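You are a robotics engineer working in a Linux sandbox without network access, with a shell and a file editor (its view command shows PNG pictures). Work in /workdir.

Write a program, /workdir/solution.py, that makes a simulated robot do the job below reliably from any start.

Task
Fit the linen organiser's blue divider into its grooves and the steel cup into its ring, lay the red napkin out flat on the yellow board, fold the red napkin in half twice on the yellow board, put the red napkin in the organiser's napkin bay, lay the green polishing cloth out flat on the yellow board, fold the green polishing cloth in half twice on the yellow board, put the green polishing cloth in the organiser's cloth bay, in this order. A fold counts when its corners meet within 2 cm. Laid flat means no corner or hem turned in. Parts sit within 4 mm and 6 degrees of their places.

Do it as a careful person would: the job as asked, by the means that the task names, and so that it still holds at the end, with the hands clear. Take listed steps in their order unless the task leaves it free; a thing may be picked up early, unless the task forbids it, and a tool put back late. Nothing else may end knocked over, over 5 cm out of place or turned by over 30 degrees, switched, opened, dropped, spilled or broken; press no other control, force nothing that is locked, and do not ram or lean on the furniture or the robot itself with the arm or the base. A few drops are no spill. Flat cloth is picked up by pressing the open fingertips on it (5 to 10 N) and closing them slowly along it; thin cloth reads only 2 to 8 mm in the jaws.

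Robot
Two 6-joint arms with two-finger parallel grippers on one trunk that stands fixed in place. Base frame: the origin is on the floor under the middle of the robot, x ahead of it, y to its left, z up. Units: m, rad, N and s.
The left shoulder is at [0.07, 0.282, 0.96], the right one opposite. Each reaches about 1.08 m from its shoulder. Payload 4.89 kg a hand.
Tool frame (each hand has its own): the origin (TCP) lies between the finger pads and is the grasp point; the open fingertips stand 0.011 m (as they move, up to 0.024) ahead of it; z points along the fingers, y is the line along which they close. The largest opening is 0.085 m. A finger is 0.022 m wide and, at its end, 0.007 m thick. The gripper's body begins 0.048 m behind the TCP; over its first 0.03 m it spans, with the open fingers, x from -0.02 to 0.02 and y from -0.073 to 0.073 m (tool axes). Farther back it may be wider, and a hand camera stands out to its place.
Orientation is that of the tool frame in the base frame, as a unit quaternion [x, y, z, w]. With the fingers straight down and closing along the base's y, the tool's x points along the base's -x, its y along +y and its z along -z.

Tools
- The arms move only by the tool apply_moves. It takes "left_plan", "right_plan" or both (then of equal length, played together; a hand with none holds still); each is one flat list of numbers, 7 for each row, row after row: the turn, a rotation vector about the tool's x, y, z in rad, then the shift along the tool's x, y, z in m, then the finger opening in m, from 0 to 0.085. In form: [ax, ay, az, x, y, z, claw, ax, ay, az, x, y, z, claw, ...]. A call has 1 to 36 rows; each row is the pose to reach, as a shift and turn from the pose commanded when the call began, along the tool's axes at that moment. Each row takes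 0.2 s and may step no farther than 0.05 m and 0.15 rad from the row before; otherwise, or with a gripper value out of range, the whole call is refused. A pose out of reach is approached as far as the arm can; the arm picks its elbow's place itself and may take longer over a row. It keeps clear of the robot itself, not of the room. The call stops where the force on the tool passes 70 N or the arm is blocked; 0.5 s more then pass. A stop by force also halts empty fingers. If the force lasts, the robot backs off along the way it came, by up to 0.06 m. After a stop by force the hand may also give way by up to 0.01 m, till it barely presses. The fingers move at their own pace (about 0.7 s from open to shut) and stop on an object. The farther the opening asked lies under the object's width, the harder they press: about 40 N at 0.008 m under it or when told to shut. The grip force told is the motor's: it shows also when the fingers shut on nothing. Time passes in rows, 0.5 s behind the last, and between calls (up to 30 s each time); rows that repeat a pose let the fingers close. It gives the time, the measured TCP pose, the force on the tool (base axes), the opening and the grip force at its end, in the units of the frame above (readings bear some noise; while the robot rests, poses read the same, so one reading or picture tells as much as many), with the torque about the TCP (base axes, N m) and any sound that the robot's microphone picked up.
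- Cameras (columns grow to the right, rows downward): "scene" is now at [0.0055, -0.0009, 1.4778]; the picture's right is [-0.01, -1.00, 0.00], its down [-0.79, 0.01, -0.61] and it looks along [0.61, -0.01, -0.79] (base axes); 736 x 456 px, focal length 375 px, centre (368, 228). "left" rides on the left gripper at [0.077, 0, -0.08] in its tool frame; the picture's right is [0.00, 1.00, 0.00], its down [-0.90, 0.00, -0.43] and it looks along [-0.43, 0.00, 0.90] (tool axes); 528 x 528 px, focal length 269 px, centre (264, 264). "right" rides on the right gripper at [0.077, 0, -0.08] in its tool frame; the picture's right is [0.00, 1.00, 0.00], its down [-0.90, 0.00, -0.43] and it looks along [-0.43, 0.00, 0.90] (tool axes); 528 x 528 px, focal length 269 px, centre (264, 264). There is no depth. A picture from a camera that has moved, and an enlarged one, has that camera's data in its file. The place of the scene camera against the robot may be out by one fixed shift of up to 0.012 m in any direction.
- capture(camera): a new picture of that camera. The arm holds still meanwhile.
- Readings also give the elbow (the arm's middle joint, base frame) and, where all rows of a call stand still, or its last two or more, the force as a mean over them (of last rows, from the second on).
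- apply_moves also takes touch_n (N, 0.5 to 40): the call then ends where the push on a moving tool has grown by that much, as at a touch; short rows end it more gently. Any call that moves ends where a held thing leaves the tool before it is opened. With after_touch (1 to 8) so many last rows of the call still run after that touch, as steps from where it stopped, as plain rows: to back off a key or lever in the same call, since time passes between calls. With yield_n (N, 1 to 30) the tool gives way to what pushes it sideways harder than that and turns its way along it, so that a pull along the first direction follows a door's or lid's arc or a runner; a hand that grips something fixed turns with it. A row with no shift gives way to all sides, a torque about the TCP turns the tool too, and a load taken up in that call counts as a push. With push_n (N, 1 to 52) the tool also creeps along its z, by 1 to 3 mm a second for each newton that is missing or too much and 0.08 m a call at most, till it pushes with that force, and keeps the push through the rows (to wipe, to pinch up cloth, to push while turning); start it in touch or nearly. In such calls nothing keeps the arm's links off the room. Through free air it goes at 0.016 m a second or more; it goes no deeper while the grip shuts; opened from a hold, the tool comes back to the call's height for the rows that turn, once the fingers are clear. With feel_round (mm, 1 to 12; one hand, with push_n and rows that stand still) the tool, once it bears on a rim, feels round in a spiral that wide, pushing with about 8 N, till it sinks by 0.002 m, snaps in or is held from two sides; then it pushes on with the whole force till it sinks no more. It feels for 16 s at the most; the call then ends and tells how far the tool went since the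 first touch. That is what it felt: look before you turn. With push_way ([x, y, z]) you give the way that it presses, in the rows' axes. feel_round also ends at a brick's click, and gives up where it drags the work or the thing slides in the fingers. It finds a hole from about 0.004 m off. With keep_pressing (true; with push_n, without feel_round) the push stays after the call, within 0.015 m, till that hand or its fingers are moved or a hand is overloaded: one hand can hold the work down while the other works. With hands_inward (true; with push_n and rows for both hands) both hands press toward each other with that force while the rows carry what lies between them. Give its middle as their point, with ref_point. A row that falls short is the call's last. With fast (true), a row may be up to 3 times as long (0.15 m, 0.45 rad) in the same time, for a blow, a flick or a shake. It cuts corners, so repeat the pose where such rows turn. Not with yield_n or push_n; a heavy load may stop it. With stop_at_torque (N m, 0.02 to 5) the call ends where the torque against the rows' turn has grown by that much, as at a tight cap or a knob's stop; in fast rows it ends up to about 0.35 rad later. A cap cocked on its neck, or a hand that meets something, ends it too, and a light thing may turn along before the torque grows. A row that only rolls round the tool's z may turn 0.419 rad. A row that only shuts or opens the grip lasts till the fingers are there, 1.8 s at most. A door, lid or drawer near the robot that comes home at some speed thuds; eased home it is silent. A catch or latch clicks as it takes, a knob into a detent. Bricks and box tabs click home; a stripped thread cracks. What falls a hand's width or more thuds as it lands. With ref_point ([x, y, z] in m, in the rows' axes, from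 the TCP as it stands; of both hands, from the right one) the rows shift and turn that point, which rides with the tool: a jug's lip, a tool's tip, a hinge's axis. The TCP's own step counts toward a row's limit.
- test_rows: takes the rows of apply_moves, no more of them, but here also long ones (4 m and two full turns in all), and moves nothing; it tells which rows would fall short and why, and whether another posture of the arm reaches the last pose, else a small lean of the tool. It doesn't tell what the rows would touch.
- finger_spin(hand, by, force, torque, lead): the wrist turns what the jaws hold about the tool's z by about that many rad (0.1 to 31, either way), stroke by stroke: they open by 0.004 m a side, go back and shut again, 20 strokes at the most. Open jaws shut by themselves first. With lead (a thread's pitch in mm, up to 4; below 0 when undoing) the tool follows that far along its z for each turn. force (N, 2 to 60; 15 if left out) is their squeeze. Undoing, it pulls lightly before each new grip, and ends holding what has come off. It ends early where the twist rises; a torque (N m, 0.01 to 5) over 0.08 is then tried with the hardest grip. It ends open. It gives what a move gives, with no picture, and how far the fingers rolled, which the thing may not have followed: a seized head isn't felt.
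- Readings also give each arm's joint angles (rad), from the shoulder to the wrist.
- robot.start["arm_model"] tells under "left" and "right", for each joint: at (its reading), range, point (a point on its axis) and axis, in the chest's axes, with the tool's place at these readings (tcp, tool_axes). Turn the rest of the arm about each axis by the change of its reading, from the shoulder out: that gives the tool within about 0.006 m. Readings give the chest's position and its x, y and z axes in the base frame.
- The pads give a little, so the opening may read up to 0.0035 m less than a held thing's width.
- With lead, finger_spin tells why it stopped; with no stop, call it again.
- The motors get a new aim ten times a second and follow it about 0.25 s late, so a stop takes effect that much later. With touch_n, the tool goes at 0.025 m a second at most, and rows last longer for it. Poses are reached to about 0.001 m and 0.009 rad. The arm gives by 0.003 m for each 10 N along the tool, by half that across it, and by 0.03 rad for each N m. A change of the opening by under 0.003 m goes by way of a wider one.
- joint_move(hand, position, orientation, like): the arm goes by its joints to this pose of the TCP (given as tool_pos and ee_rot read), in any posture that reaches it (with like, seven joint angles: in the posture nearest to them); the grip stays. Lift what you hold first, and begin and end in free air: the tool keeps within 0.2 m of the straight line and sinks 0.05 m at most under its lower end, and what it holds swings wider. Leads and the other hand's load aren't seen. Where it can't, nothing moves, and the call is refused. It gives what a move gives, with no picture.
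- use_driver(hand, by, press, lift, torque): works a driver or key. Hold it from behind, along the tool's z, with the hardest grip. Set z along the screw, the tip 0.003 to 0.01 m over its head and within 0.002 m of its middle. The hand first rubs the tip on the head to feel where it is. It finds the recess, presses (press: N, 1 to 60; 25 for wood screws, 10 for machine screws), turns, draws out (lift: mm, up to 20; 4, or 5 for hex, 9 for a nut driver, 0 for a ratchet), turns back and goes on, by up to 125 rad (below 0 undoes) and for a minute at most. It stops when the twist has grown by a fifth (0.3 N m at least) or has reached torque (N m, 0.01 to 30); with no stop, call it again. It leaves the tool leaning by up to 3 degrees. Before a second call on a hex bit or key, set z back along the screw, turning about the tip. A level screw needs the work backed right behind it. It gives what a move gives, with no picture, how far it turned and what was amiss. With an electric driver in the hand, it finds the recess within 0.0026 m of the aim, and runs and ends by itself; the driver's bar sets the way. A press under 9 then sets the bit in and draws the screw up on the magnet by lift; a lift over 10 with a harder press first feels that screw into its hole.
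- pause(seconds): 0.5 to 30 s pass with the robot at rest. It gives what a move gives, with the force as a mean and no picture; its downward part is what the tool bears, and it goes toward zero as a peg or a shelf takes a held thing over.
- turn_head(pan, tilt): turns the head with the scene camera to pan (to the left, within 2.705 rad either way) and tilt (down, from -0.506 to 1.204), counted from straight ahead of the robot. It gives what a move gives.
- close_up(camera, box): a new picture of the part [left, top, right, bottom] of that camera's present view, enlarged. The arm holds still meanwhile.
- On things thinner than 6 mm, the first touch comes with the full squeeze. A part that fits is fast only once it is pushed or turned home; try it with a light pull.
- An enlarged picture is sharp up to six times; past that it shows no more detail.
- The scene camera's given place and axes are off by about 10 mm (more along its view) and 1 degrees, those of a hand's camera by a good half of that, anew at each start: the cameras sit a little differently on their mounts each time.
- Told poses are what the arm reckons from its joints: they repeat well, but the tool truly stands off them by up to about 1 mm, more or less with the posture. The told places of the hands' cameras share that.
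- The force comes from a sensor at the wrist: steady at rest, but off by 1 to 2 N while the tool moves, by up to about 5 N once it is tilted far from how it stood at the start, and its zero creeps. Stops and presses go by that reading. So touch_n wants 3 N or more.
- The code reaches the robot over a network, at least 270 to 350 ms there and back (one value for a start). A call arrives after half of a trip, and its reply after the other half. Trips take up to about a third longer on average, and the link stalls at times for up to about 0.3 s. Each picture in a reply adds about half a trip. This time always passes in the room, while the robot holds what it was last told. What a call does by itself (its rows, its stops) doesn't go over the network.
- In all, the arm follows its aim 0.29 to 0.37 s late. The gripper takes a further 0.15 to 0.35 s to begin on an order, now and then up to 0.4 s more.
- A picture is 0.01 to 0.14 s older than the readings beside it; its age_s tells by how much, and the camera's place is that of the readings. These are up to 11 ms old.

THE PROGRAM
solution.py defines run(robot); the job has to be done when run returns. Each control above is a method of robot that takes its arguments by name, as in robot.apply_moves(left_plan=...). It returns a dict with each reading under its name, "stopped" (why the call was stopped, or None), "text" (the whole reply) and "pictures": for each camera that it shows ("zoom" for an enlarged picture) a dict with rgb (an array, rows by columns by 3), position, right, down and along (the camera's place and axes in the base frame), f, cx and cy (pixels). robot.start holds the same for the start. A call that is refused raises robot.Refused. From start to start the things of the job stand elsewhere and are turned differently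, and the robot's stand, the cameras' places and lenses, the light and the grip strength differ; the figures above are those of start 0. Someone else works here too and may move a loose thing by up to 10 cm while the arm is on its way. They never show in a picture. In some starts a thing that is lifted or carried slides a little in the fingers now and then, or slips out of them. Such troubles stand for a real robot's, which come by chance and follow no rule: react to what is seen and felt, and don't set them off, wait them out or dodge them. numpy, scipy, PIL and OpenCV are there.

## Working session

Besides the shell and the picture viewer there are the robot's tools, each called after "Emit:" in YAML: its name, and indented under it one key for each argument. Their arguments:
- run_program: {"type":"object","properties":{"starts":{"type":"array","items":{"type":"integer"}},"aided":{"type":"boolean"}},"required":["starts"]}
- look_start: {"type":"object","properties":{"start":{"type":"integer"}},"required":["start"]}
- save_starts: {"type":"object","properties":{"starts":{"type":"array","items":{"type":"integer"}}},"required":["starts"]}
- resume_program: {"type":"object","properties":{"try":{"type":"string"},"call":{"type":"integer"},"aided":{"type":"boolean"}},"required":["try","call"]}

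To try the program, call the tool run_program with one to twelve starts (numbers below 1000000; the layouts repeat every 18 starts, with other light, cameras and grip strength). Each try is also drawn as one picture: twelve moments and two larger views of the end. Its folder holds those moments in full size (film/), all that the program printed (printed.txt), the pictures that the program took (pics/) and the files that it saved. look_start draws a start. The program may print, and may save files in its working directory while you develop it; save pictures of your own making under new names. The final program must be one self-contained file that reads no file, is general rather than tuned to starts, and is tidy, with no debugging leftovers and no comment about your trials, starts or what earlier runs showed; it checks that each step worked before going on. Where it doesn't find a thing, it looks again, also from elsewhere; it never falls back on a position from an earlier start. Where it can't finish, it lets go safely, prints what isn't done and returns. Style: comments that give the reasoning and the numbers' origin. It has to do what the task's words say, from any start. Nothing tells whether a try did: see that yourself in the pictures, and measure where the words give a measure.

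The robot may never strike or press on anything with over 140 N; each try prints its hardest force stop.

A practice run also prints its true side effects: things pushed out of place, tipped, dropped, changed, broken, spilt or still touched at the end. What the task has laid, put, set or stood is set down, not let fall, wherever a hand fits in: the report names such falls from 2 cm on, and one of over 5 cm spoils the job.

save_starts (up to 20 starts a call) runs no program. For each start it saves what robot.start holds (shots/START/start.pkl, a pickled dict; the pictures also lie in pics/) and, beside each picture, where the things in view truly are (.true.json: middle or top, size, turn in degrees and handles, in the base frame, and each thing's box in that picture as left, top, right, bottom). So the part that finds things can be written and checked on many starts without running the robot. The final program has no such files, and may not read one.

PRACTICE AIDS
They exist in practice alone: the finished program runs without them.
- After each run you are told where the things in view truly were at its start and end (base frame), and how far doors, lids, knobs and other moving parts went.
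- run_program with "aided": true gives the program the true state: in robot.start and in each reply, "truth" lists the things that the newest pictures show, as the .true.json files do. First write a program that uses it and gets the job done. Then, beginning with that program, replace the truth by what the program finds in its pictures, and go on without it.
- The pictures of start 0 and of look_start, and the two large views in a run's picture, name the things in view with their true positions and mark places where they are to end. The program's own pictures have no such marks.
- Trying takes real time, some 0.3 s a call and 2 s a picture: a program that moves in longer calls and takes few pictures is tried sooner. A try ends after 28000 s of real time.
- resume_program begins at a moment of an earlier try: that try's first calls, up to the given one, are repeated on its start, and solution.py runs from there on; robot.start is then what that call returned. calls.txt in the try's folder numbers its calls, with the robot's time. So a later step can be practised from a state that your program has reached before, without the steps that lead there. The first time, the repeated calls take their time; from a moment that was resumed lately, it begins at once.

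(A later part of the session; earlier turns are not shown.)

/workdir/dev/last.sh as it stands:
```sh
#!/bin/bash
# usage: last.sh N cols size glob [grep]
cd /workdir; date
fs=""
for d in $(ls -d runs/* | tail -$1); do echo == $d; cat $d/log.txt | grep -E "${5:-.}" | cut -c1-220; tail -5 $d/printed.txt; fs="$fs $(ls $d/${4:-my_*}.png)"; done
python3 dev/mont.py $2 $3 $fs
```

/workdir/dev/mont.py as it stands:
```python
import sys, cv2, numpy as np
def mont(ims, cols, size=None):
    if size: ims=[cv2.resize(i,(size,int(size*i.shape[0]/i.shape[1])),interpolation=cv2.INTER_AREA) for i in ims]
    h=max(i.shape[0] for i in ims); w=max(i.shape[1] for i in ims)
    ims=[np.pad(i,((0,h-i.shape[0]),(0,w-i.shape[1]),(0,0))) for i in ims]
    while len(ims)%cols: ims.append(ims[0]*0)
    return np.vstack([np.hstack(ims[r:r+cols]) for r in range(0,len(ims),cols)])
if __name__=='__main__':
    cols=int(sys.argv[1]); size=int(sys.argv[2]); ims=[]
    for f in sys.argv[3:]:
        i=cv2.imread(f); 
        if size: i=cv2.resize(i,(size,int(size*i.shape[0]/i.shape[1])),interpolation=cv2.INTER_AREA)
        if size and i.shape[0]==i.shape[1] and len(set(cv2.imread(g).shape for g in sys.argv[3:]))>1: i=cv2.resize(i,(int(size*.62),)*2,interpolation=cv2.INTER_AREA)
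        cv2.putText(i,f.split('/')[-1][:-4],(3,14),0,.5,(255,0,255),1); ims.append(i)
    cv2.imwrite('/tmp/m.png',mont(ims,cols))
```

View /tmp/m.png

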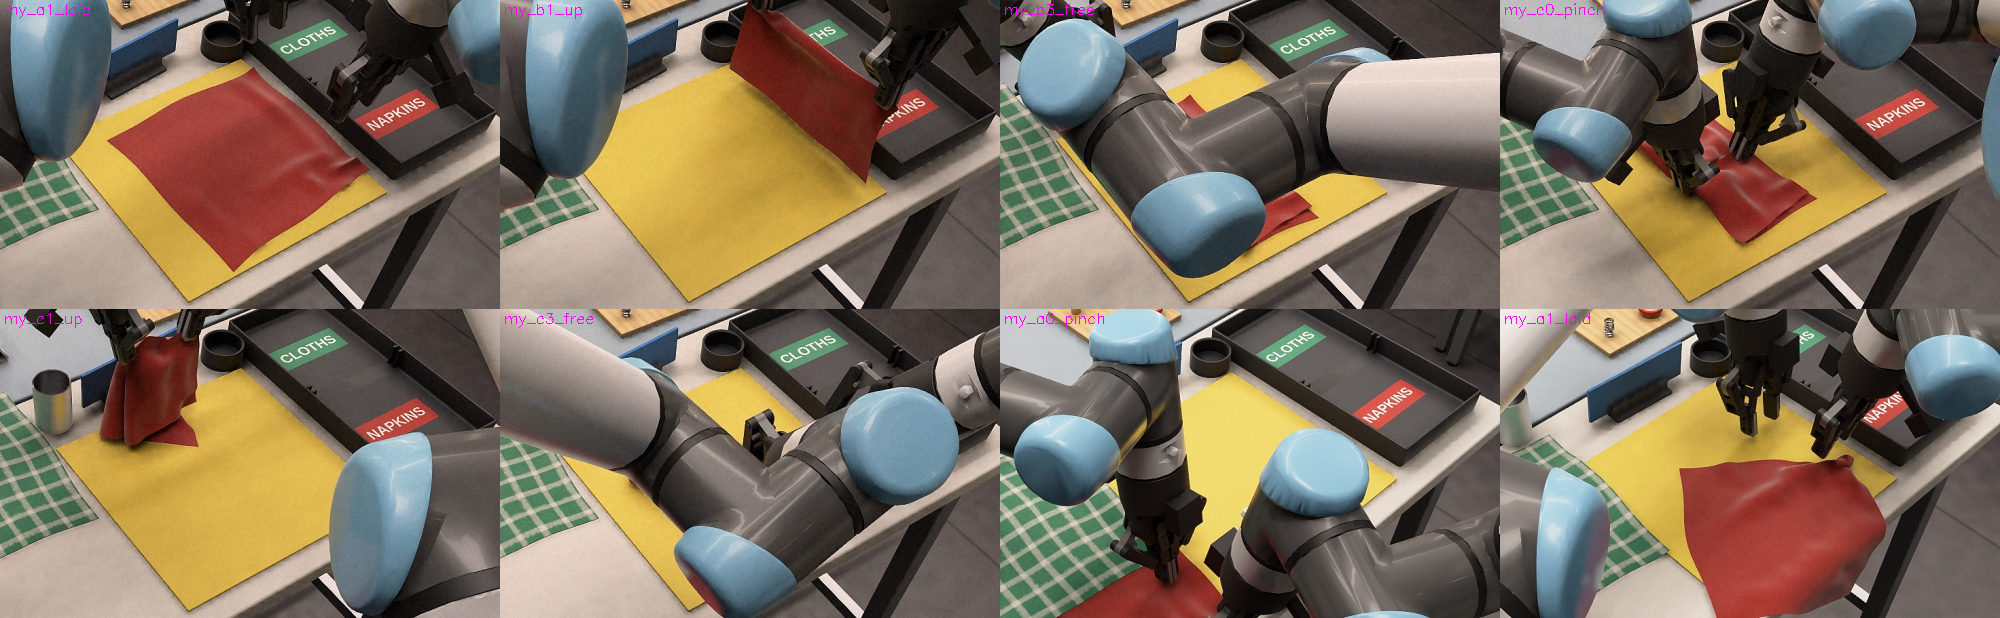

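```bash
cd /workdir; cat > dev/lib1.py <<'E'
import time, pickle, os, re
import numpy as np
import cv2
from scipy.spatial.transform import Rotation as Rot
U, V, UP = np.eye(3)
RED = 'red napkin'; GREEN = 'green polishing cloth'; L_, R_ = 'left', 'right'
ZT = .741; ZB = .745
_log = None
def print(*a, **k):
    global _log
    if _log is None: _log = open('log.txt', 'a')
    _log.write(' '.join(str(x) for x in a) + '\n'); _log.flush()
def variant(): return int(re.search(r'start(\d+)', os.getcwd()).group(1)) // 18
def next_variant():
    q = open('/workdir/dev/queue').read().split(); open('/workdir/dev/queue', 'w').write(' '.join(q[1:])); print('VARIANT', q[0]); return q[0]
def unit(v):
    v = np.asarray(v, float); return v / np.linalg.norm(v)
def xy(p): return np.array([p[0], p[1], 0.])
def spin(axis, a): return Rot.from_rotvec(unit(axis) * a).as_matrix()
def head(d, lean=0.0):
    x = -unit(xy(d)); z = -UP
    return np.column_stack([x, np.cross(z, x), z]) @ spin([0, -1, 0], lean)
def tip(g): return float(np.interp(g, [0, .02, .04, .06, .085], [.024, .0237, .0222, .0185, .011]))
def project(pic, P):
    d = np.asarray(P, float) - pic['position']; z = d @ pic['along']
    return np.stack([pic['cx'] + pic['f'] * (d @ pic['right']) / z, pic['cy'] + pic['f'] * (d @ pic['down']) / z], -1)
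class Bot:
    """all poses in the board frame; a pose is (fingertip point of the closed hand, R, claw)"""
    def __init__(s, robot):
        s.r = robot; s.last = dict(robot.start); s.truth = {}; s.note(robot.start)
        s.scene = s.note(robot.capture(camera='scene'))['pictures']['scene']
        t = s.truth['yellow board']; s.o = xy(t['top']); s.Q = spin(UP, np.radians(t['yaw']))
        s.claw = {h: (0 if s.gap(h) < .012 else min(.085, s.gap(h))) for h in (L_, R_)}
    def note(s, rep):
        s.last.update(rep)
        for l in rep.get('text', '').split('\n'):
            if l and not l.startswith(('clock', 'left_', 'right_', 'chest', 'head pan', 'left joints allow', 'right joints allow')) and 'picture' not in l[:40] and 'cx and cy' not in l: print('  TEXT', l[:200])
        for t in rep.get('truth') or []: s.truth[t['name']] = t
        return rep
    def local(s, p): return (np.array(p) - s.o) @ s.Q
    def world(s, p): return s.o + np.array(p) @ s.Q.T
    def rot(s, h): return s.Q.T @ Rot.from_quat(s.last[h + '_ee_rot']).as_matrix()
    def pos(s, h): return s.local(s.last[h + '_tool_pos']) + s.rot(h)[:, 2] * .024
    def gap(s, h): return s.last[h + '_finger_gap']
    def force(s, h): return np.array(s.last[h + '_ft_force']) @ s.Q
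    def play(s, paths, **kw):
        n = max(len(v) for v in paths.values())
        for k in range(0, n, 36):
            args = {}
            for h, path in paths.items():
                path = list(path) + [path[-1]] * (n - len(path))
                R0 = s.rot(h); p0 = s.pos(h) - R0[:, 2] * .024; rows = []
                for p, R, c in path[k:k + 36]:
                    rows += list(Rot.from_matrix(R0.T @ R).as_rotvec()) + list(R0.T @ (p - R[:, 2] * .024 - p0)) + [c]
                    s.claw[h] = c
                args[h + '_plan'] = [float(x) for x in rows]
            rep = s.note(s.r.apply_moves(**args, **kw))
            if rep['stopped']: break
        return rep
    def go(s, goals, step=.04, turn=.13, hold=0, **kw):
        goals = {h: (g if isinstance(g, list) else [g]) for h, g in goals.items()}
        cur = {h: (s.pos(h), s.rot(h), s.claw[h]) for h in goals}; paths = {h: [] for h in goals}
        for i in range(max(len(g) for g in goals.values())):
            nxt = {h: tuple(a if x is None else x for a, x in zip(cur[h], g[min(i, len(g) - 1)])) for h, g in goals.items()}
            rv = {h: Rot.from_matrix(cur[h][1].T @ nxt[h][1]).as_rotvec() for h in goals}
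            n = max(1, int(np.ceil(max(max(np.linalg.norm(nxt[h][0] - cur[h][0]) / step, np.linalg.norm(rv[h]) / turn) for h in goals))))
            for h in goals: paths[h] += [(cur[h][0] + (nxt[h][0] - cur[h][0]) * t, cur[h][1] @ Rot.from_rotvec(rv[h] * t).as_matrix(), nxt[h][2]) for t in np.arange(1, n + 1) / n]
            cur = nxt
        for h in goals: paths[h] += [paths[h][-1]] * hold
        return s.play(paths, **kw)
    def grip(s, claws):
        for h, c in claws.items(): s.claw[h] = c
        return s.note(s.r.apply_moves(**{h + '_plan': [0] * 6 + [float(c)] for h, c in claws.items()}))
    def snap(s, cam, name=None, box=None):
        rep = s.note(s.r.capture(camera=cam) if box is None else s.r.close_up(camera=cam, box=box))
        pic = rep['pictures'][cam if box is None else 'zoom']
        if name:
            cv2.imwrite(f'my_{name}.png', pic['rgb'][..., ::-1]); pickle.dump((pic, dict(s.truth)), open(f'my_{name}.pkl', 'wb'))
        return pic
    def show(s, tag, hs=(R_, L_)):
        print(tag, 't=%.0f' % s.last['clock'], s.last.get('stopped') or '', *[f"{h[0]}: z={s.pos(h)[2]*1000-745:.1f} F={s.force(h).round().astype(int).tolist()} gap={s.gap(h)*1000:.1f} gf={s.last[h+'_finger_force']:.0f}" for h in hs])
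def cloth(b, name, tag=None):
    t = b.truth[name]; c = b.local(t['own_corners'])
    d = lambda i, j: round(1000 * np.linalg.norm(c[i] - c[j]))
    if tag: print(tag, name[:3], *['%d,%d,%d' % tuple((x * 1000 - [0, 0, 745]).round()) for x in c], 'top', round(t['top_z'] * 1000 - 745), 'open', t['lies_open'], '| 01,23:', d(0, 1), d(2, 3), '03,12:', d(0, 3), d(1, 2), '02,13:', d(0, 2), d(1, 3))
    return c
def look(b, tag, name, P=(0, 0, .75), half=90):
    c = project(b.scene, b.world(P)); hy = int(half * 456 / 736); x = int(np.clip(c[0], half, 736 - half)); y = int(np.clip(c[1], hy, 456 - hy))
    b.snap('scene', tag, [x - half, y - hy, x + half, y + hy])
    return cloth(b, name, tag)
def hlook(b, h, tag, name, half=170):
    b.snap(h, tag, [264 - half, 264 - half + 40, 264 + half, 264 + half + 40] if half < 220 else None); return cloth(b, name, tag)
def at(P, zs, g, R, up=0):
    """pose point such that fingertips (opening g) stand over P, up above zs"""
    p = xy(P) + R[:, 2] * (.024 - tip(g)); p[2] += zs + .009 * abs(R[2, 0]) + up
    return p
def pushway(b, hs):
    h = list(hs)[0]; R = b.rot(h)
    return {'push_way': [float(x) for x in R.T @ -UP]} if abs(R[2, 2]) < .995 and len(hs) == 1 else {}
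def sweep(b, hs, g0, g1, N, shift=None, rate=.004, pre=4, post=3):
    """press and move the fingers from g0 to g1"""
    shift = shift or {}
    cs = [g0] * pre + list(np.linspace(g0, g1, int(abs(g1 - g0) / rate) + 1)[1:]) + [g1] * post
    lag = [g0] + cs[:-1]
    return b.play({h: [(b.pos(h) + b.rot(h)[:, 0] * .0004 * (i % 2) + shift.get(h, 0 * U) * (lag[i] - g0) / (g1 - g0) + b.rot(h)[:, 2] * (tip(g0) - tip(lag[i])), b.rot(h), c) for i, c in enumerate(cs)] for h in hs}, push_n=N, **pushway(b, hs))
def pinch(b, spots, zs, g=.045, N=7, shift=None, rate=.004):
    b.go({h: [(at(P, zs, g, R, z), R, g) for z in (.035, .02, .01, .003)] for h, (P, R) in spots.items()}, hold=1)
    sweep(b, spots, g, 0, N, shift, rate); b.show('swept', spots)
    b.grip({h: 0 for h in spots}); b.show('pinched', spots)
def unpinch(b, hs, zs, g=.05, N=5, shift=None, rate=.004):
    b.go({h: (at(b.pos(h), zs, 0, b.rot(h), .003), None, 0) for h in hs}, step=.01)
    sweep(b, hs, 0, g, N, shift, rate); b.show('unpinched', hs)
def rise(b, hs, dz=.06): b.go({h: (b.pos(h) + UP * dz, None, None) for h in hs})
def view(b, tag, name, h=R_, P=(0, 0, .745), z=.13):
    o = L_ if h == R_ else R_
    d = unit(xy(-b.rot(h)[:, 0])); away = np.array([-.25, .17, .92] if o == L_ else [.1, -.3, .92])
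    b.go({h: [(b.pos(h) + UP * .04, None, None), (np.array(P) + UP * z + d * .02, head(d, -.1), .085)], o: [(b.pos(o) + UP * .04, None, None), (away, head(xy(-b.rot(o)[:, 0])), None)]}, step=.045)
    b.snap(h, tag); return cloth(b, name, tag)
E
cat > dev/e8.py <<'E'
def hover(b, spots, zs, g):
    ps = [P for P, R in spots.values()]; m = sum(ps) / len(ps)
    b.go({h: (at(P + (unit(P - m) * .07 if len(ps) > 1 else 0), zs, g, R, .1), R, g) for h, (P, R) in spots.items()})
def laydown(b, name, hs, n, H, end, tag, roll=.6, zend=.012):
    tp = {h: b.pos(h) for h in hs}; Rs = {h: b.rot(h) for h in hs}; axis = np.cross(-UP, n)
    def pose(h, x, z, r, c=0): return (tp[h] + n * x + UP * z, spin(axis, r) @ Rs[h], c)
    b.go({h: [pose(h, 0, H + .025, 0), pose(h, end + H + .07, H + .025, 0)] for h in hs}, step=.015, hold=2)
    b.show('up', hs); look(b, tag + '1_up', name); hlook(b, hs[0], tag + '1_uph', name, 264)
    path = [(H + .055, H - .004, 0), (H + .015, H - .012, .2), (H * .55, H * .5, .6), (0, zend, 1)]
    b.go({h: [pose(h, end + x, z, r * roll) for x, z, r in path] for h in hs}, step=.012)
    hlook(b, hs[0], tag + '2_down', name, 264)
    b.grip({h: .025 for h in hs})
    b.go({h: [pose(h, end - .04, zend + .015, roll, .025), pose(h, end - .055, .07, roll, .025)] for h in hs}, step=.012)
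def carry(b, name, hs, n, D, tag, roll=.5, over=.0):
    """pinched end goes D along n"""
    tp = {h: b.pos(h) for h in hs}; Rs = {h: b.rot(h) for h in hs}; axis = np.cross(UP, n)
    def pose(h, x, z, r, c=0): return (tp[h] + n * x + UP * z, spin(axis, r) @ Rs[h], c)
    arc = lambda ts: {h: [pose(h, D / 2 * (1 - np.cos(t)), .012 * t / np.pi + D * .38 * np.sin(t), roll * t / np.pi) for t in ts] for h in hs}
    b.go(arc(np.linspace(0, np.pi / 2, 6)[1:]), step=.015)
    b.show('mid', hs); look(b, tag + '1_mid', name); hlook(b, hs[0], tag + '1_midh', name, 264)
    b.go(arc(np.linspace(np.pi / 2, np.pi, 6)[1:]), step=.015)
    b.show('down', hs); hlook(b, hs[0], tag + '2_down', name, 264)
    b.grip({h: .02 for h in hs})
    b.go({h: [pose(h, D + .04, .02, roll, .02), pose(h, D + .055, .07, roll, .02)] for h in hs}, step=.01)
def run(robot):
    b = Bot(robot); X = next_variant()
    c = view(b, 'a', RED)
    m = c.mean(0); e0 = (c[0] + c[1]) / 2; e1 = (c[2] + c[3]) / 2; w = unit(xy(e1 - e0)); n = np.cross(w, UP)
    if X == 'mid':
        g = .06; sp = {R_: (xy(m) - n * .013, head(-n, .22)), L_: (xy(m) - n * .103, head(n, .22))}
        hover(b, sp, ZB, g); pinch(b, sp, ZB + .001, g); hlook(b, R_, 'c0', RED, 264)
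        laydown(b, RED, [R_, L_], -w, .125 - g / 2, -.03, 'c')
    if X == 'end':
        g = .055; P = xy(e1) - w * (g / 2 + .008)
        sp = {R_: (P - n * .013, head(-n, .22)), L_: (P - n * .103, head(n, .22))}
        hover(b, sp, ZB, g); pinch(b, sp, ZB + .001, g, shift={h: -w * g / 2 for h in sp}); hlook(b, R_, 'c0', RED, 264)
        carry(b, RED, [R_, L_], -w, np.linalg.norm(e1 - e0) - 2 * (g + .008) + .01, 'c')
    if X == 'end1':
        g = .055; P = xy(e1) - w * (g / 2 + .008)
        sp = {R_: (P - n * .04, head(-n))}
        hover(b, sp, ZB, g); pinch(b, sp, ZB + .001, g, shift={h: -w * g / 2 for h in sp}); hlook(b, R_, 'c0', RED, 264)
        carry(b, RED, [R_], -w, np.linalg.norm(e1 - e0) - 2 * (g + .008) + .01, 'c')
    view(b, 'd', RED)
E
cat > dev/use.sh <<'E'
#!/bin/bash
cd /workdir/dev; cat "$@" > ../solution.py; python3 -m py_compile ../solution.py && echo ok
E
chmod +x dev/use.sh; dev/use.sh lib1.py e8.py; echo mid end end1 > dev/queue
```

```text
ok
```

Emit:
resume_program:
  try: "006_start13"
  call: 22
  aided: true

```text
start 13: the program ran to its end; ended at 101 s after 17 calls; force stops 0; side effects: none; picture: runs/009_start13/film.png
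truly, at the start (base frame, m): divider middle [0.826, 0.169, 0.773], turned -39.0 degrees; straw cup middle [0.732, 0.253, 0.775], turned 137.0 degrees; red napkin middle [0.433, 0.167, 0.739], its own corners [[0.251, 0.179, 0.734], [0.425, 0.002, 0.71], [0.605, 0.154, 0.746], [0.443, 0.341, 0.738]], 100% lying open; yellow board top [0.686, 0.025, 0.744], turned -45.0 degrees; organiser's napkin bay top [0.834, -0.194, 0.745], turned -45.0 degrees; green polishing cloth middle [0.593, 0.34, 0.739], its own corners [[0.408, 0.34, 0.721], [0.581, 0.156, 0.742], [0.774, 0.335, 0.741], [0.595, 0.504, 0.705]], 100% lying open; organiser's cloth bay top [0.957, -0.071, 0.745], turned -45.0 degrees; measure leaflet middle [0.92, 0.565, 0.873], turned 45.0 degrees; divider rest middle [0.826, 0.169, 0.75], turned -39.0 degrees; linen organiser middle [0.875, -0.111, 0.757], turned -45.0 degrees; valve spring middle [0.969, 0.205, 0.763], turned 135.0 degrees; plunger middle [1.025, 0.262, 0.777], turned 135.0 degrees
truly, at the end (base frame, m): divider middle [0.826, 0.169, 0.773], turned -39.0 degrees; straw cup middle [0.732, 0.253, 0.775], turned 137.0 degrees; red napkin middle [0.665, 0.015, 0.752], its own corners [[0.659, -0.078, 0.745], [0.673, -0.065, 0.746], [0.683, -0.051, 0.745], [0.647, -0.062, 0.745]], 27% lying open; yellow board top [0.686, 0.025, 0.744], turned -45.0 degrees; organiser's napkin bay top [0.834, -0.194, 0.745], turned -45.0 degrees; green polishing cloth middle [0.594, 0.34, 0.739], its own corners [[0.414, 0.333, 0.712], [0.583, 0.157, 0.741], [0.774, 0.335, 0.741], [0.595, 0.505, 0.706]], 100% lying open; organiser's cloth bay top [0.957, -0.071, 0.745], turned -45.0 degrees; divider rest middle [0.826, 0.169, 0.75], turned -39.0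 degrees; linen organiser middle [0.875, -0.111, 0.757], turned -45.0 degrees; valve spring middle [0.969, 0.205, 0.763], turned 135.0 degrees; chamber seal middle [1.029, 0.145, 0.761], turned 135.0 degrees; drying board middle [1.029, 0.202, 0.756], turned 45.0 degrees; plunger middle [1.025, 0.262, 0.777], turned 135.0 degrees; chamber seal middle [1.085, 0.202, 0.761], turned 135.0 degrees
```

Emit:
resume_program:
  try: "006_start13"
  call: 22
  aided: true

```text
start 13: the program ran to its end; ended at 96 s after 17 calls; force stops 0; side effects: none; picture: runs/010_start13/film.png
truly, at the start (base frame, m): divider middle [0.826, 0.169, 0.773], turned -39.0 degrees; straw cup middle [0.732, 0.253, 0.775], turned 137.0 degrees; red napkin middle [0.433, 0.167, 0.739], its own corners [[0.251, 0.179, 0.734], [0.425, 0.002, 0.71], [0.605, 0.154, 0.746], [0.443, 0.341, 0.738]], 100% lying open; yellow board top [0.686, 0.025, 0.744], turned -45.0 degrees; organiser's napkin bay top [0.834, -0.194, 0.745], turned -45.0 degrees; green polishing cloth middle [0.593, 0.34, 0.739], its own corners [[0.408, 0.34, 0.721], [0.581, 0.156, 0.742], [0.774, 0.335, 0.741], [0.595, 0.504, 0.705]], 100% lying open; organiser's cloth bay top [0.957, -0.071, 0.745], turned -45.0 degrees; measure leaflet middle [0.92, 0.565, 0.873], turned 45.0 degrees; divider rest middle [0.826, 0.169, 0.75], turned -39.0 degrees; linen organiser middle [0.875, -0.111, 0.757], turned -45.0 degrees; valve spring middle [0.969, 0.205, 0.763], turned 135.0 degrees; plunger middle [1.025, 0.262, 0.777], turned 135.0 degrees
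truly, at the end (base frame, m): divider middle [0.826, 0.169, 0.773], turned -39.0 degrees; straw cup middle [0.732, 0.253, 0.775], turned 137.0 degrees; red napkin middle [0.619, -0.02, 0.752], its own corners [[0.622, -0.098, 0.745], [0.626, -0.09, 0.746], [0.661, -0.063, 0.758], [0.672, -0.027, 0.76]], 22% lying open; yellow board top [0.686, 0.025, 0.744], turned -45.0 degrees; organiser's napkin bay top [0.834, -0.194, 0.745], turned -45.0 degrees; green polishing cloth middle [0.594, 0.34, 0.739], its own corners [[0.414, 0.333, 0.712], [0.583, 0.157, 0.741], [0.774, 0.335, 0.741], [0.595, 0.505, 0.706]], 100% lying open; organiser's cloth bay top [0.957, -0.071, 0.745], turned -45.0 degrees; divider rest middle [0.826, 0.169, 0.75], turned -39.0 degrees; linen organiser middle [0.875, -0.111, 0.757], turned -45.0 degrees; measure leaflet middle [0.92, 0.565, 0.873], turned 45.0 degrees; drying board middle [1.029, 0.202, 0.756], turned 45.0 degrees
```

Emit:
resume_program:
  try: "006_start13"
  call: 22
  aided: true

```text
start 13: the program ran to its end; ended at 99 s after 17 calls; force stops 0; side effects: none; picture: runs/011_start13/film.png
truly, at the start (base frame, m): divider middle [0.826, 0.169, 0.773], turned -39.0 degrees; straw cup middle [0.732, 0.253, 0.775], turned 137.0 degrees; red napkin middle [0.433, 0.167, 0.739], its own corners [[0.251, 0.179, 0.734], [0.425, 0.002, 0.71], [0.605, 0.154, 0.746], [0.443, 0.341, 0.738]], 100% lying open; yellow board top [0.686, 0.025, 0.744], turned -45.0 degrees; organiser's napkin bay top [0.834, -0.194, 0.745], turned -45.0 degrees; green polishing cloth middle [0.593, 0.34, 0.739], its own corners [[0.408, 0.34, 0.721], [0.581, 0.156, 0.742], [0.774, 0.335, 0.741], [0.595, 0.504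, 0.705]], 100% lying open; organiser's cloth bay top [0.957, -0.071, 0.745], turned -45.0 degrees; measure leaflet middle [0.92, 0.565, 0.873], turned 45.0 degrees; divider rest middle [0.826, 0.169, 0.75], turned -39.0 degrees; linen organiser middle [0.875, -0.111, 0.757], turned -45.0 degrees; valve spring middle [0.969, 0.205, 0.763], turned 135.0 degrees; plunger middle [1.025, 0.262, 0.777], turned 135.0 degrees
truly, at the end (base frame, m): divider middle [0.826, 0.169, 0.773], turned -39.0 degrees; straw cup middle [0.732, 0.253, 0.775], turned 137.0 degrees; red napkin middle [0.648, -0.013, 0.751], its own corners [[0.624, -0.112, 0.745], [0.63, -0.103, 0.751], [0.679, -0.051, 0.756], [0.762, 0.005, 0.745]], 34% lying open; yellow board top [0.686, 0.025, 0.744], turned -45.0 degrees; organiser's napkin bay top [0.834, -0.194, 0.745], turned -45.0 degrees; green polishing cloth middle [0.594, 0.34, 0.739], its own corners [[0.414, 0.333, 0.712], [0.583, 0.157, 0.741], [0.774, 0.335, 0.741], [0.595, 0.505, 0.706]], 100% lying open; organiser's cloth bay top [0.957, -0.071, 0.745], turned -45.0 degrees; divider rest middle [0.826, 0.169, 0.75], turned -39.0 degrees; linen organiser middle [0.875, -0.111, 0.757], turned -45.0 degrees; measure leaflet middle [0.92, 0.565, 0.873], turned 45.0 degrees; drying board middle [1.029, 0.202, 0.756], turned 45.0 degrees
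```

```bash
cd /workdir; dev/last.sh 3 6 330
```

```text
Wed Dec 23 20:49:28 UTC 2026
== runs/009_start13
  TEXT taken
VARIANT mid
  TEXT taken
a red 51,-133,0 52,-118,5 40,118,7 39,118,0 top 14 open 0.49 | 01,23: 16 7 03,12: 251 236 02,13: 251 237
swept t=83  r: z=2.7 F=[1, 0, 7] gap=3.9 gf=21 l: z=2.5 F=[-1, 0, 9] gap=3.1 gf=5
pinched t=84  r: z=2.7 F=[1, 0, 7] gap=3.9 gf=22 l: z=2.5 F=[-1, 0, 9] gap=3.1 gf=4
  TEXT taken
c0 red 53,-107,0 52,-88,8 36,91,4 24,103,0 top 40 open 0.39 | 01,23: 20 17 03,12: 212 180 02,13: 199 194
up t=90  r: z=119.4 F=[0, 0, 0] gap=2.8 gf=22 l: z=117.7 F=[0, 1, 0] gap=3.1 gf=4
c1_up red 49,-133,8 52,-142,31 42,-106,31 38,-126,10 top 148 open 0.11 | 01,23: 25 29 03,12: 13 37 02,13: 36 30
  TEXT taken
c1_uph red 49,-132,8 52,-141,31 43,-105,31 37,-124,10 top 148 open 0.11 | 01,23: 25 28 03,12: 14 36 02,13: 35 30
  TEXT right hand out of reach, approached as far as the arm can: row 17 (row 17: joint 3 at its end (1 is at the shoulder); short by 0.009 m and 0.035 rad)
  TEXT taken
c2_down red 53,-91,0 54,-72,1 51,-55,0 33,-90,0 top 54 open 0.22 | 01,23: 19 39 03,12: 20 17 02,13: 36 27
  TEXT right hand out of reach, approached as far as the arm can: row 1 (row 1: joint 3 at its end (1 is at the shoulder); short by 0.011 m and 0.017 rad)
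  TEXT right hand out of reach, approached as far as the arm can: row 1 (row 1: joint 3 at its end (1 is at the shoulder); short by 0.011 m and 0.0 rad)
  TEXT taken
d red 54,-92,0 54,-73,1 52,-56,0 34,-89,0 top 23 open 0.27 | 01,23: 19 38 03,12: 20 17 02,13: 36 26
== runs/010_start13
  TEXT taken
VARIANT end
  TEXT taken
a red 51,-133,0 52,-118,5 40,118,7 39,118,0 top 14 open 0.49 | 01,23: 16 7 03,12: 251 236 02,13: 251 237
swept t=78  r: z=2.4 F=[-1, 1, 7] gap=11.5 gf=19 l: z=2.7 F=[1, 2, 6] gap=2.8 gf=10
pinched t=79  r: z=2.4 F=[-1, 1, 7] gap=11.5 gf=19 l: z=2.7 F=[1, 2, 6] gap=2.8 gf=10
  TEXT taken
c0 red 37,-131,0 39,-117,5 37,74,-1 32,76,-1 top 29 open 0.4 | 01,23: 15 5 03,12: 207 190 02,13: 204 193
mid t=82  r: z=52.2 F=[0, 0, -1] gap=10.1 gf=15 l: z=54.2 F=[0, 2, 0] gap=2.8 gf=10
c1_mid red 40,-132,0 40,-117,5 40,3,43 28,5,36 top 79 open 0.28 | 01,23: 16 14 03,12: 142 125 02,13: 142 126
  TEXT taken
c1_midh red 40,-132,0 40,-117,5 40,3,43 28,5,36 top 79 open 0.28 | 01,23: 16 14 03,12: 142 125 02,13: 142 126
down t=86  r: z=15.3 F=[-1, -1, -1] gap=10.1 gf=16 l: z=15.0 F=[1, 2, 1] gap=2.8 gf=10
  TEXT taken
c2_down red 41,-132,0 39,-121,7 43,-57,9 30,-49,12 top 37 open 0.21 | 01,23: 13 16 03,12: 84 64 02,13: 75 72
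  TEXT taken
d red 42,-132,0 39,-124,1 45,-80,13 27,-47,15 top 35 open 0.22 | 01,23: 9 38 03,12: 88 46 02,13: 54 79
== runs/011_start13
  TEXT taken
VARIANT end1
  TEXT taken
a red 51,-133,0 52,-118,5 40,118,7 39,118,0 top 14 open 0.49 | 01,23: 16 7 03,12: 251 236 02,13: 251 237
swept t=78  r: z=0.9 F=[-1, 1, 8] gap=11.2 gf=19
pinched t=79  r: z=0.9 F=[-1, 1, 8] gap=11.2 gf=19
  TEXT taken
c0 red 52,-137,0 53,-122,5 39,80,6 39,74,0 top 30 open 0.43 | 01,23: 16 8 03,12: 212 203 02,13: 218 197
mid t=82  r: z=52.3 F=[0, 0, -1] gap=11.2 gf=19
c1_mid red 52,-140,0 53,-125,5 42,8,42 21,93,0 top 69 open 0.4 | 01,23: 16 97 03,12: 235 138 02,13: 154 220
  TEXT taken
c1_midh red 52,-140,0 53,-125,5 42,8,42 21,93,0 top 69 open 0.4 | 01,23: 16 97 03,12: 235 138 02,13: 154 220
down t=86  r: z=12.9 F=[0, -1, -1] gap=11.2 gf=19
  TEXT taken
c2_down red 52,-140,0 53,-125,5 46,-53,8 66,39,0 top 40 open 0.34 | 01,23: 16 94 03,12: 179 73 02,13: 88 165
  TEXT taken
d red 53,-141,0 51,-130,6 49,-59,11 68,40,0 top 35 open 0.34 | 01,23: 12 101 03,12: 181 72 02,13: 83 171
```

View /tmp/m.png

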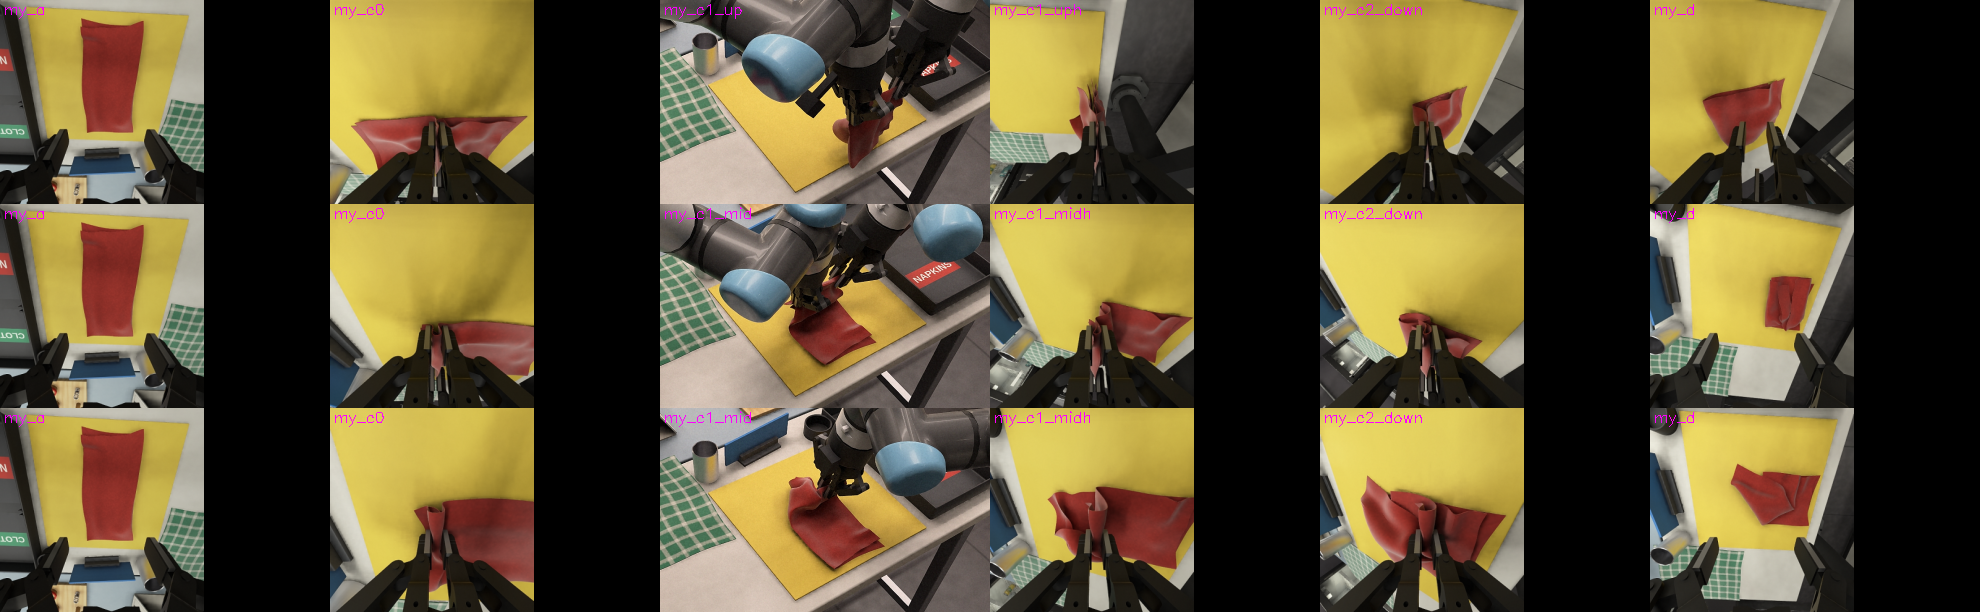

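```bash
cd /workdir; cat > dev/crop.py <<'E'
import sys,cv2,numpy as np
sys.path.insert(0,'/workdir/dev')
from mont import mont
# crop around the cloth colour (red) and enlarge
cols=int(sys.argv[1]); S=int(sys.argv[2]); ims=[]
for f in sys.argv[3:]:
    i=cv2.imread(f); b,g,r=[i[...,k].astype(int) for k in range(3)]
    m=((r>1.7*g)&(r>1.7*b)&(r>50)).astype('uint8'); m=cv2.morphologyEx(m,cv2.MORPH_CLOSE,np.ones((25,25)))
    n,l,st,_=cv2.connectedComponentsWithStats(m)
    if n>1:
        x,y,w,h,_=st[1+st[1:,4].argmax()]; s=min(int(max(w,h)*1.25+20),min(i.shape[:2])); x=int(np.clip(x+w/2-s/2,0,i.shape[1]-s)); y=int(np.clip(y+h/2-s/2,0,i.shape[0]-s)); i=i[y:y+s,x:x+s]
    i=cv2.resize(i,(S,S),interpolation=cv2.INTER_CUBIC); i=(255*(i/255.)**.8).astype('uint8')
    cv2.putText(i,f.split('/')[-2][:3]+' '+f.split('/')[-1][3:-4],(3,14),0,.5,(255,0,255),1); ims.append(i)
cv2.imwrite('/tmp/m.png',mont(ims,cols))
E
python3 dev/crop.py 4 450 runs/009*/my_{a,c0,c1_up,d}.png runs/010*/my_{c0,d}.png runs/011*/my_{c0,c1_midh}.png
```

```text
(no output)
```

View /tmp/m.png

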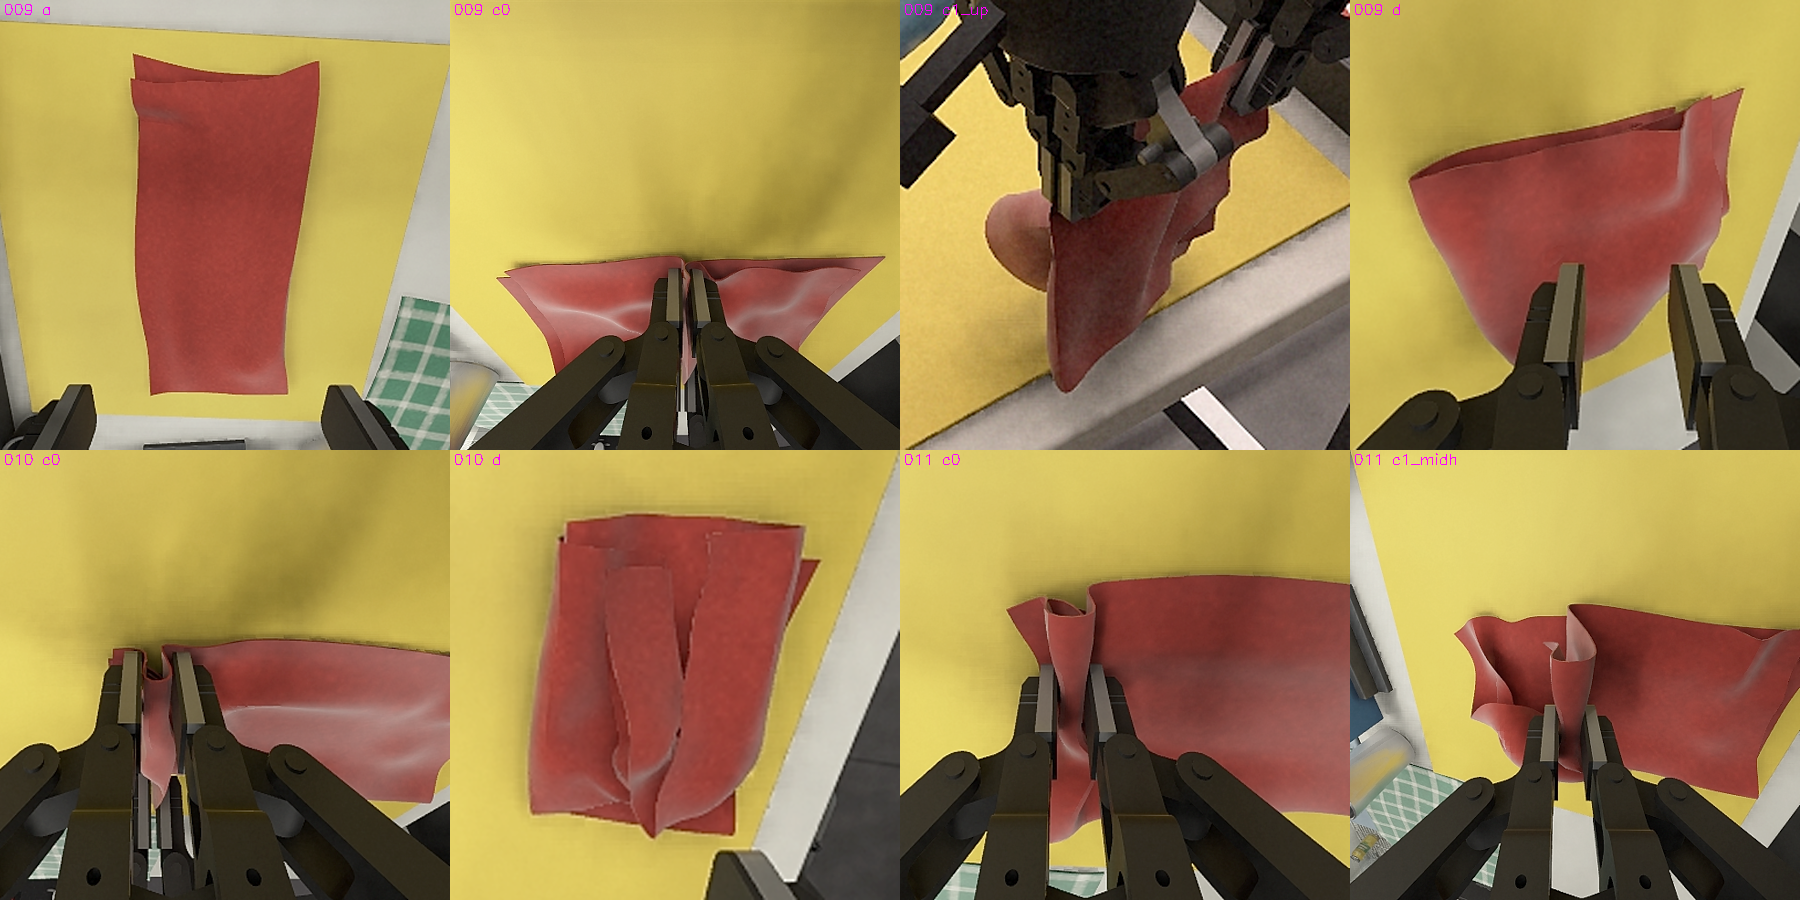

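```bash
cd /workdir; sed -i "s/'picture' not in l\[:40\]/'picture' not in l[:40] and l != 'taken'/" dev/lib1.py; cat >> dev/lib1.py <<'E'
def hover(b, spots, zs, g, z=.08):
    ps = [P for P, R in spots.values()]; m = sum(ps) / len(ps)
    b.go({h: [(np.array([*b.pos(h)[:2], max(b.pos(h)[2], zs + z)]), None, None), (at(P + (unit(P - m) * .06 if len(ps) > 1 else 0), zs, g, R, z), R, g)] for h, (P, R) in spots.items()})
def touch(b, spots, zs, g):
    b.go({h: [(at(P, zs, g, R, z), R, g) for z in (.035, .02, .01, .003)] for h, (P, R) in spots.items()}, hold=1)
def slide(b, moves, N, step=.008, pre=4):
    """moves: hand -> shift"""
    n = int(max(np.linalg.norm(d) for d in moves.values()) / step) + 1
    b.play({h: [(b.pos(h) + d * max(0, min(1, i / n)), b.rot(h), b.claw[h]) for i in range(1 - pre, n + 2)] for h, d in moves.items()}, push_n=N, **pushway(b, moves))
    b.show('slid', moves)
def pitched(a):
    """pointing +v when a=0, down when a=pi/2; closing in the v-z plane; camera on -u side"""
    return spin(U, np.pi / 2 - a) @ head(U)
E
cat > dev/e9.py <<'E'
VE = -.185
def sandwich(b, u, z=.743):
    R = pitched(0.1); P = np.array([u, VE - .003, z])
    b.go({R_: [(b.pos(R_) + UP * .05, None, None), (P - V * .08 + UP * .1, pitched(.6), .07), (P - V * .06, R, .07), (P - V * .004, R, .07)]}, hold=1)
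    b.snap(R_, 's0_%d' % b.last['clock'])
    b.grip({R_: .03}); b.go({R_: (P, R, .03)}); b.grip({R_: 0}); b.show('sandwich', [R_])
def run(robot):
    b = Bot(robot); X = next_variant().split(',')
    c = cloth(b, RED, 'a')
    if X[0] == 'iron':
        b.go({L_: (np.array([-.25, .17, .92]), None, None)}); c = view(b, 'a', RED)
        e = unit(c[2] - c[1]); ins = xy(c[0] - c[1]) * .06
        sp = {R_: (c[1] + ins + e * .008, head(V, .1)), L_: (c[1] + ins + e * .13, head(-V, .1))}
        for N in (7, 20):
            hover(b, sp, ZB, 0); touch(b, sp, ZB, 0); slide(b, {R_: -e * .005, L_: e * .03}, N, .004); cloth(b, RED, 'tense'); view(b, 'b%d' % N, RED)
            c = cloth(b, RED); e = unit(c[2] - c[1]); sp = {R_: (c[1] + ins + e * .008, head(V, .1)), L_: (c[1] + ins + e * .13, head(-V, .1))}
        return
    m = c.mean(0); e0 = (c[0] + c[1]) / 2; e1 = (c[2] + c[3]) / 2; w = unit(xy(e1 - e0)); n = np.cross(w, UP)
    if X[0] == 'par':
        for g, N in ((.085, 7), (.085, 15), (.06, 15), (.06, 25)):
            sp = {R_: (xy(m) - n * .016, head(-n, .22)), L_: (xy(m) - n * .1, head(n, .22))}
            hover(b, sp, ZB, g); pinch(b, sp, ZB + .001, g, N); hlook(b, R_, 'c%d_%d' % (g * 1000, N), RED, 264)
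            sweep(b, sp, 0, g, N); rise(b, sp); hlook(b, R_, 'd%d_%d' % (g * 1000, N), RED, 264)
        return
    b.go({L_: [(b.pos(L_) + UP * .05, None, None), (np.array([-.25, .17, .92]), head(U), 0)]})
    sp = {R_: (np.array([m[0] - .055, -.05, 0]), head(V))}
    hover(b, sp, ZB, .06); touch(b, sp, ZB + .002, .06)
    slide(b, {R_: V * (VE - .032 - e0[1])}, 5); rise(b, [R_]); c = look(b, 'b', RED, (0, -.08, .75))
    e0 = (c[0] + c[1]) / 2; e1 = (c[2] + c[3]) / 2
    sandwich(b, e0[0] - float(X[1])); hlook(b, R_, 'c0', RED, 264)
    p0 = b.pos(R_); depth = p0[1] - e0[1]; D = e1[1] - depth - p0[1]; du = e1[0] - e0[0]
    def pose(t, c=0): return (p0 + V * D / 2 * (1 - np.cos(t)) + U * du * t / np.pi + UP * (.014 * t / np.pi + D * .42 * np.sin(t)), pitched(.1 + 1.8 * min(1, t / 2.6)), c)
    b.go({R_: [(p0 + UP * .02, pitched(.2), 0)] + [pose(t) for t in np.linspace(.4, np.pi / 2, 5)]}, step=.015); look(b, 'c1', RED, (0, -.08, .75))
    b.go({R_: [pose(t) for t in np.linspace(np.pi / 2, np.pi, 6)]}, step=.015); hlook(b, R_, 'c2', RED, 264)
    b.grip({R_: .02}); p = b.pos(R_)
    b.go({R_: [(p + V * .015 + UP * .015, None, None), (p + V * .04 + UP * .03, None, None), (p + V * .04 + UP * .08, pitched(1.57), None)]}, step=.01)
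    view(b, 'd', RED, P=(0, -.02, .745))
E
dev/use.sh lib1.py e9.py; echo edge,.04 par iron > dev/queue
```

```text
ok
```

Emit:
resume_program:
  try: "006_start13"
  call: 22
  aided: true

```text
start 13: the program ran to its end; ended at 103 s after 21 calls; force stops 0; side effects: none; picture: runs/012_start13/film.png
truly, at the start (base frame, m): divider middle [0.826, 0.169, 0.773], turned -39.0 degrees; straw cup middle [0.732, 0.253, 0.775], turned 137.0 degrees; red napkin middle [0.433, 0.167, 0.739], its own corners [[0.251, 0.179, 0.734], [0.425, 0.002, 0.71], [0.605, 0.154, 0.746], [0.443, 0.341, 0.738]], 100% lying open; yellow board top [0.686, 0.025, 0.744], turned -45.0 degrees; organiser's napkin bay top [0.834, -0.194, 0.745], turned -45.0 degrees; green polishing cloth middle [0.593, 0.34, 0.739], its own corners [[0.408, 0.34, 0.721], [0.581, 0.156, 0.742], [0.774, 0.335, 0.741], [0.595, 0.504, 0.705]], 100% lying open; organiser's cloth bay top [0.957, -0.071, 0.745], turned -45.0 degrees; measure leaflet middle [0.92, 0.565, 0.873], turned 45.0 degrees; divider rest middle [0.826, 0.169, 0.75], turned -39.0 degrees; linen organiser middle [0.875, -0.111, 0.757], turned -45.0 degrees; valve spring middle [0.969, 0.205, 0.763], turned 135.0 degrees; plunger middle [1.025, 0.262, 0.777], turned 135.0 degrees
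truly, at the end (base frame, m): divider middle [0.826, 0.169, 0.773], turned -39.0 degrees; straw cup middle [0.732, 0.253, 0.775], turned 137.0 degrees; red napkin middle [0.613, -0.033, 0.742], its own corners [[0.589, -0.145, 0.699], [0.578, -0.151, 0.714], [0.734, 0.015, 0.752], [0.734, 0.016, 0.745]], 46% lying open; yellow board top [0.686, 0.025, 0.744], turned -45.0 degrees; organiser's napkin bay top [0.834, -0.194, 0.745], turned -45.0 degrees; green polishing cloth middle [0.594, 0.34, 0.739], its own corners [[0.414, 0.333, 0.712], [0.583, 0.157, 0.741], [0.774, 0.335, 0.741], [0.595, 0.505, 0.706]], 100% lying open; organiser's cloth bay top [0.957, -0.071, 0.745], turned -45.0 degrees; divider rest middle [0.826, 0.169, 0.75], turned -39.0 degrees; linen organiser middle [0.875, -0.111, 0.757], turned -45.0 degrees; drying board middle [1.029, 0.202, 0.756], turned 45.0 degrees; measure leaflet middle [0.92, 0.565, 0.873], turned 45.0 degrees
```

Emit:
resume_program:
  try: "006_start13"
  call: 22
  aided: true

```text
start 13: the program ran to its end; ended at 339 s after 33 calls; force stops 0; side effects: red napkin is still touched; picture: runs/013_start13/film.png
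truly, at the start (base frame, m): divider middle [0.826, 0.169, 0.773], turned -39.0 degrees; straw cup middle [0.732, 0.253, 0.775], turned 137.0 degrees; red napkin middle [0.433, 0.167, 0.739], its own corners [[0.251, 0.179, 0.734], [0.425, 0.002, 0.71], [0.605, 0.154, 0.746], [0.443, 0.341, 0.738]], 100% lying open; yellow board top [0.686, 0.025, 0.744], turned -45.0 degrees; organiser's napkin bay top [0.834, -0.194, 0.745], turned -45.0 degrees; green polishing cloth middle [0.593, 0.34, 0.739], its own corners [[0.408, 0.34, 0.721], [0.581, 0.156, 0.742], [0.774, 0.335, 0.741], [0.595, 0.504, 0.705]], 100% lying open; organiser's cloth bay top [0.957, -0.071, 0.745], turned -45.0 degrees; measure leaflet middle [0.92, 0.565, 0.873], turned 45.0 degrees; divider rest middle [0.826, 0.169, 0.75], turned -39.0 degrees; linen organiser middle [0.875, -0.111, 0.757], turned -45.0 degrees; valve spring middle [0.969, 0.205, 0.763], turned 135.0 degrees; plunger middle [1.025, 0.262, 0.777], turned 135.0 degrees
truly, at the end (base frame, m): divider middle [0.826, 0.169, 0.773], turned -39.0 degrees; straw cup middle [0.732, 0.253, 0.775], turned 137.0 degrees; red napkin middle [0.68, 0.036, 0.752], its own corners [[0.671, -0.064, 0.745], [0.664, -0.06, 0.751], [0.782, 0.057, 0.752], [0.767, 0.047, 0.745]], 36% lying open; yellow board top [0.686, 0.025, 0.744], turned -45.0 degrees; organiser's napkin bay top [0.834, -0.194, 0.745], turned -45.0 degrees; green polishing cloth middle [0.594, 0.34, 0.739], its own corners [[0.414, 0.333, 0.712], [0.583, 0.157, 0.741], [0.774, 0.335, 0.741], [0.595, 0.505, 0.706]], 100% lying open; organiser's cloth bay top [0.957, -0.071, 0.745], turned -45.0 degrees; divider rest middle [0.826, 0.169, 0.75], turned -39.0 degrees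; linen organiser middle [0.875, -0.111, 0.757], turned -45.0 degrees; valve spring middle [0.969, 0.205, 0.763], turned 135.0 degrees; drying board middle [1.029, 0.202, 0.756], turned 45.0 degrees
```

Emit:
resume_program:
  try: "006_start13"
  call: 11
  aided: true

```text
start 13: the program ran to its end; ended at 68 s after 14 calls; force stops 0; side effects: none; picture: runs/014_start13/film.png
truly, at the start (base frame, m): divider middle [0.826, 0.169, 0.773], turned -39.0 degrees; straw cup middle [0.732, 0.253, 0.775], turned 137.0 degrees; red napkin middle [0.433, 0.167, 0.739], its own corners [[0.251, 0.179, 0.734], [0.425, 0.002, 0.71], [0.605, 0.154, 0.746], [0.443, 0.341, 0.738]], 100% lying open; yellow board top [0.686, 0.025, 0.744], turned -45.0 degrees; organiser's napkin bay top [0.834, -0.194, 0.745], turned -45.0 degrees; green polishing cloth middle [0.593, 0.34, 0.739], its own corners [[0.408, 0.34, 0.721], [0.581, 0.156, 0.742], [0.774, 0.335, 0.741], [0.595, 0.504, 0.705]], 100% lying open; organiser's cloth bay top [0.957, -0.071, 0.745], turned -45.0 degrees; measure leaflet middle [0.92, 0.565, 0.873], turned 45.0 degrees; divider rest middle [0.826, 0.169, 0.75], turned -39.0 degrees; linen organiser middle [0.875, -0.111, 0.757], turned -45.0 degrees; valve spring middle [0.969, 0.205, 0.763], turned 135.0 degrees; plunger middle [1.025, 0.262, 0.777], turned 135.0 degrees
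truly, at the end (base frame, m): divider middle [0.826, 0.169, 0.773], turned -39.0 degrees; straw cup middle [0.732, 0.253, 0.775], turned 137.0 degrees; red napkin middle [0.728, 0.014, 0.745], its own corners [[0.552, -0.033, 0.745], [0.758, -0.145, 0.741], [0.886, 0.047, 0.759], [0.684, 0.181, 0.745]], 100% lying open; yellow board top [0.686, 0.025, 0.744], turned -45.0 degrees; organiser's napkin bay top [0.834, -0.194, 0.745], turned -45.0 degrees; green polishing cloth middle [0.594, 0.34, 0.739], its own corners [[0.414, 0.333, 0.712], [0.583, 0.157, 0.741], [0.774, 0.335, 0.741], [0.595, 0.505, 0.706]], 100% lying open; organiser's cloth bay top [0.957, -0.071, 0.745], turned -45.0 degrees; divider rest middle [0.826, 0.169, 0.75], turned -39.0 degrees; linen organiser middle [0.875, -0.111, 0.757], turned -45.0 degrees; valve spring middle [0.969, 0.205, 0.763], turned 135.0 degrees; chamber seal middle [1.029, 0.145, 0.761], turned 135.0 degrees; drying board middle [1.029, 0.202, 0.756], turned 45.0 degrees; measure leaflet middle [0.92, 0.565, 0.873], turned 45.0 degrees; plunger middle [1.025, 0.262, 0.777], turned 135.0 degrees; chamber seal middle [1.085, 0.202, 0.761], turned 135.0 degrees
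```

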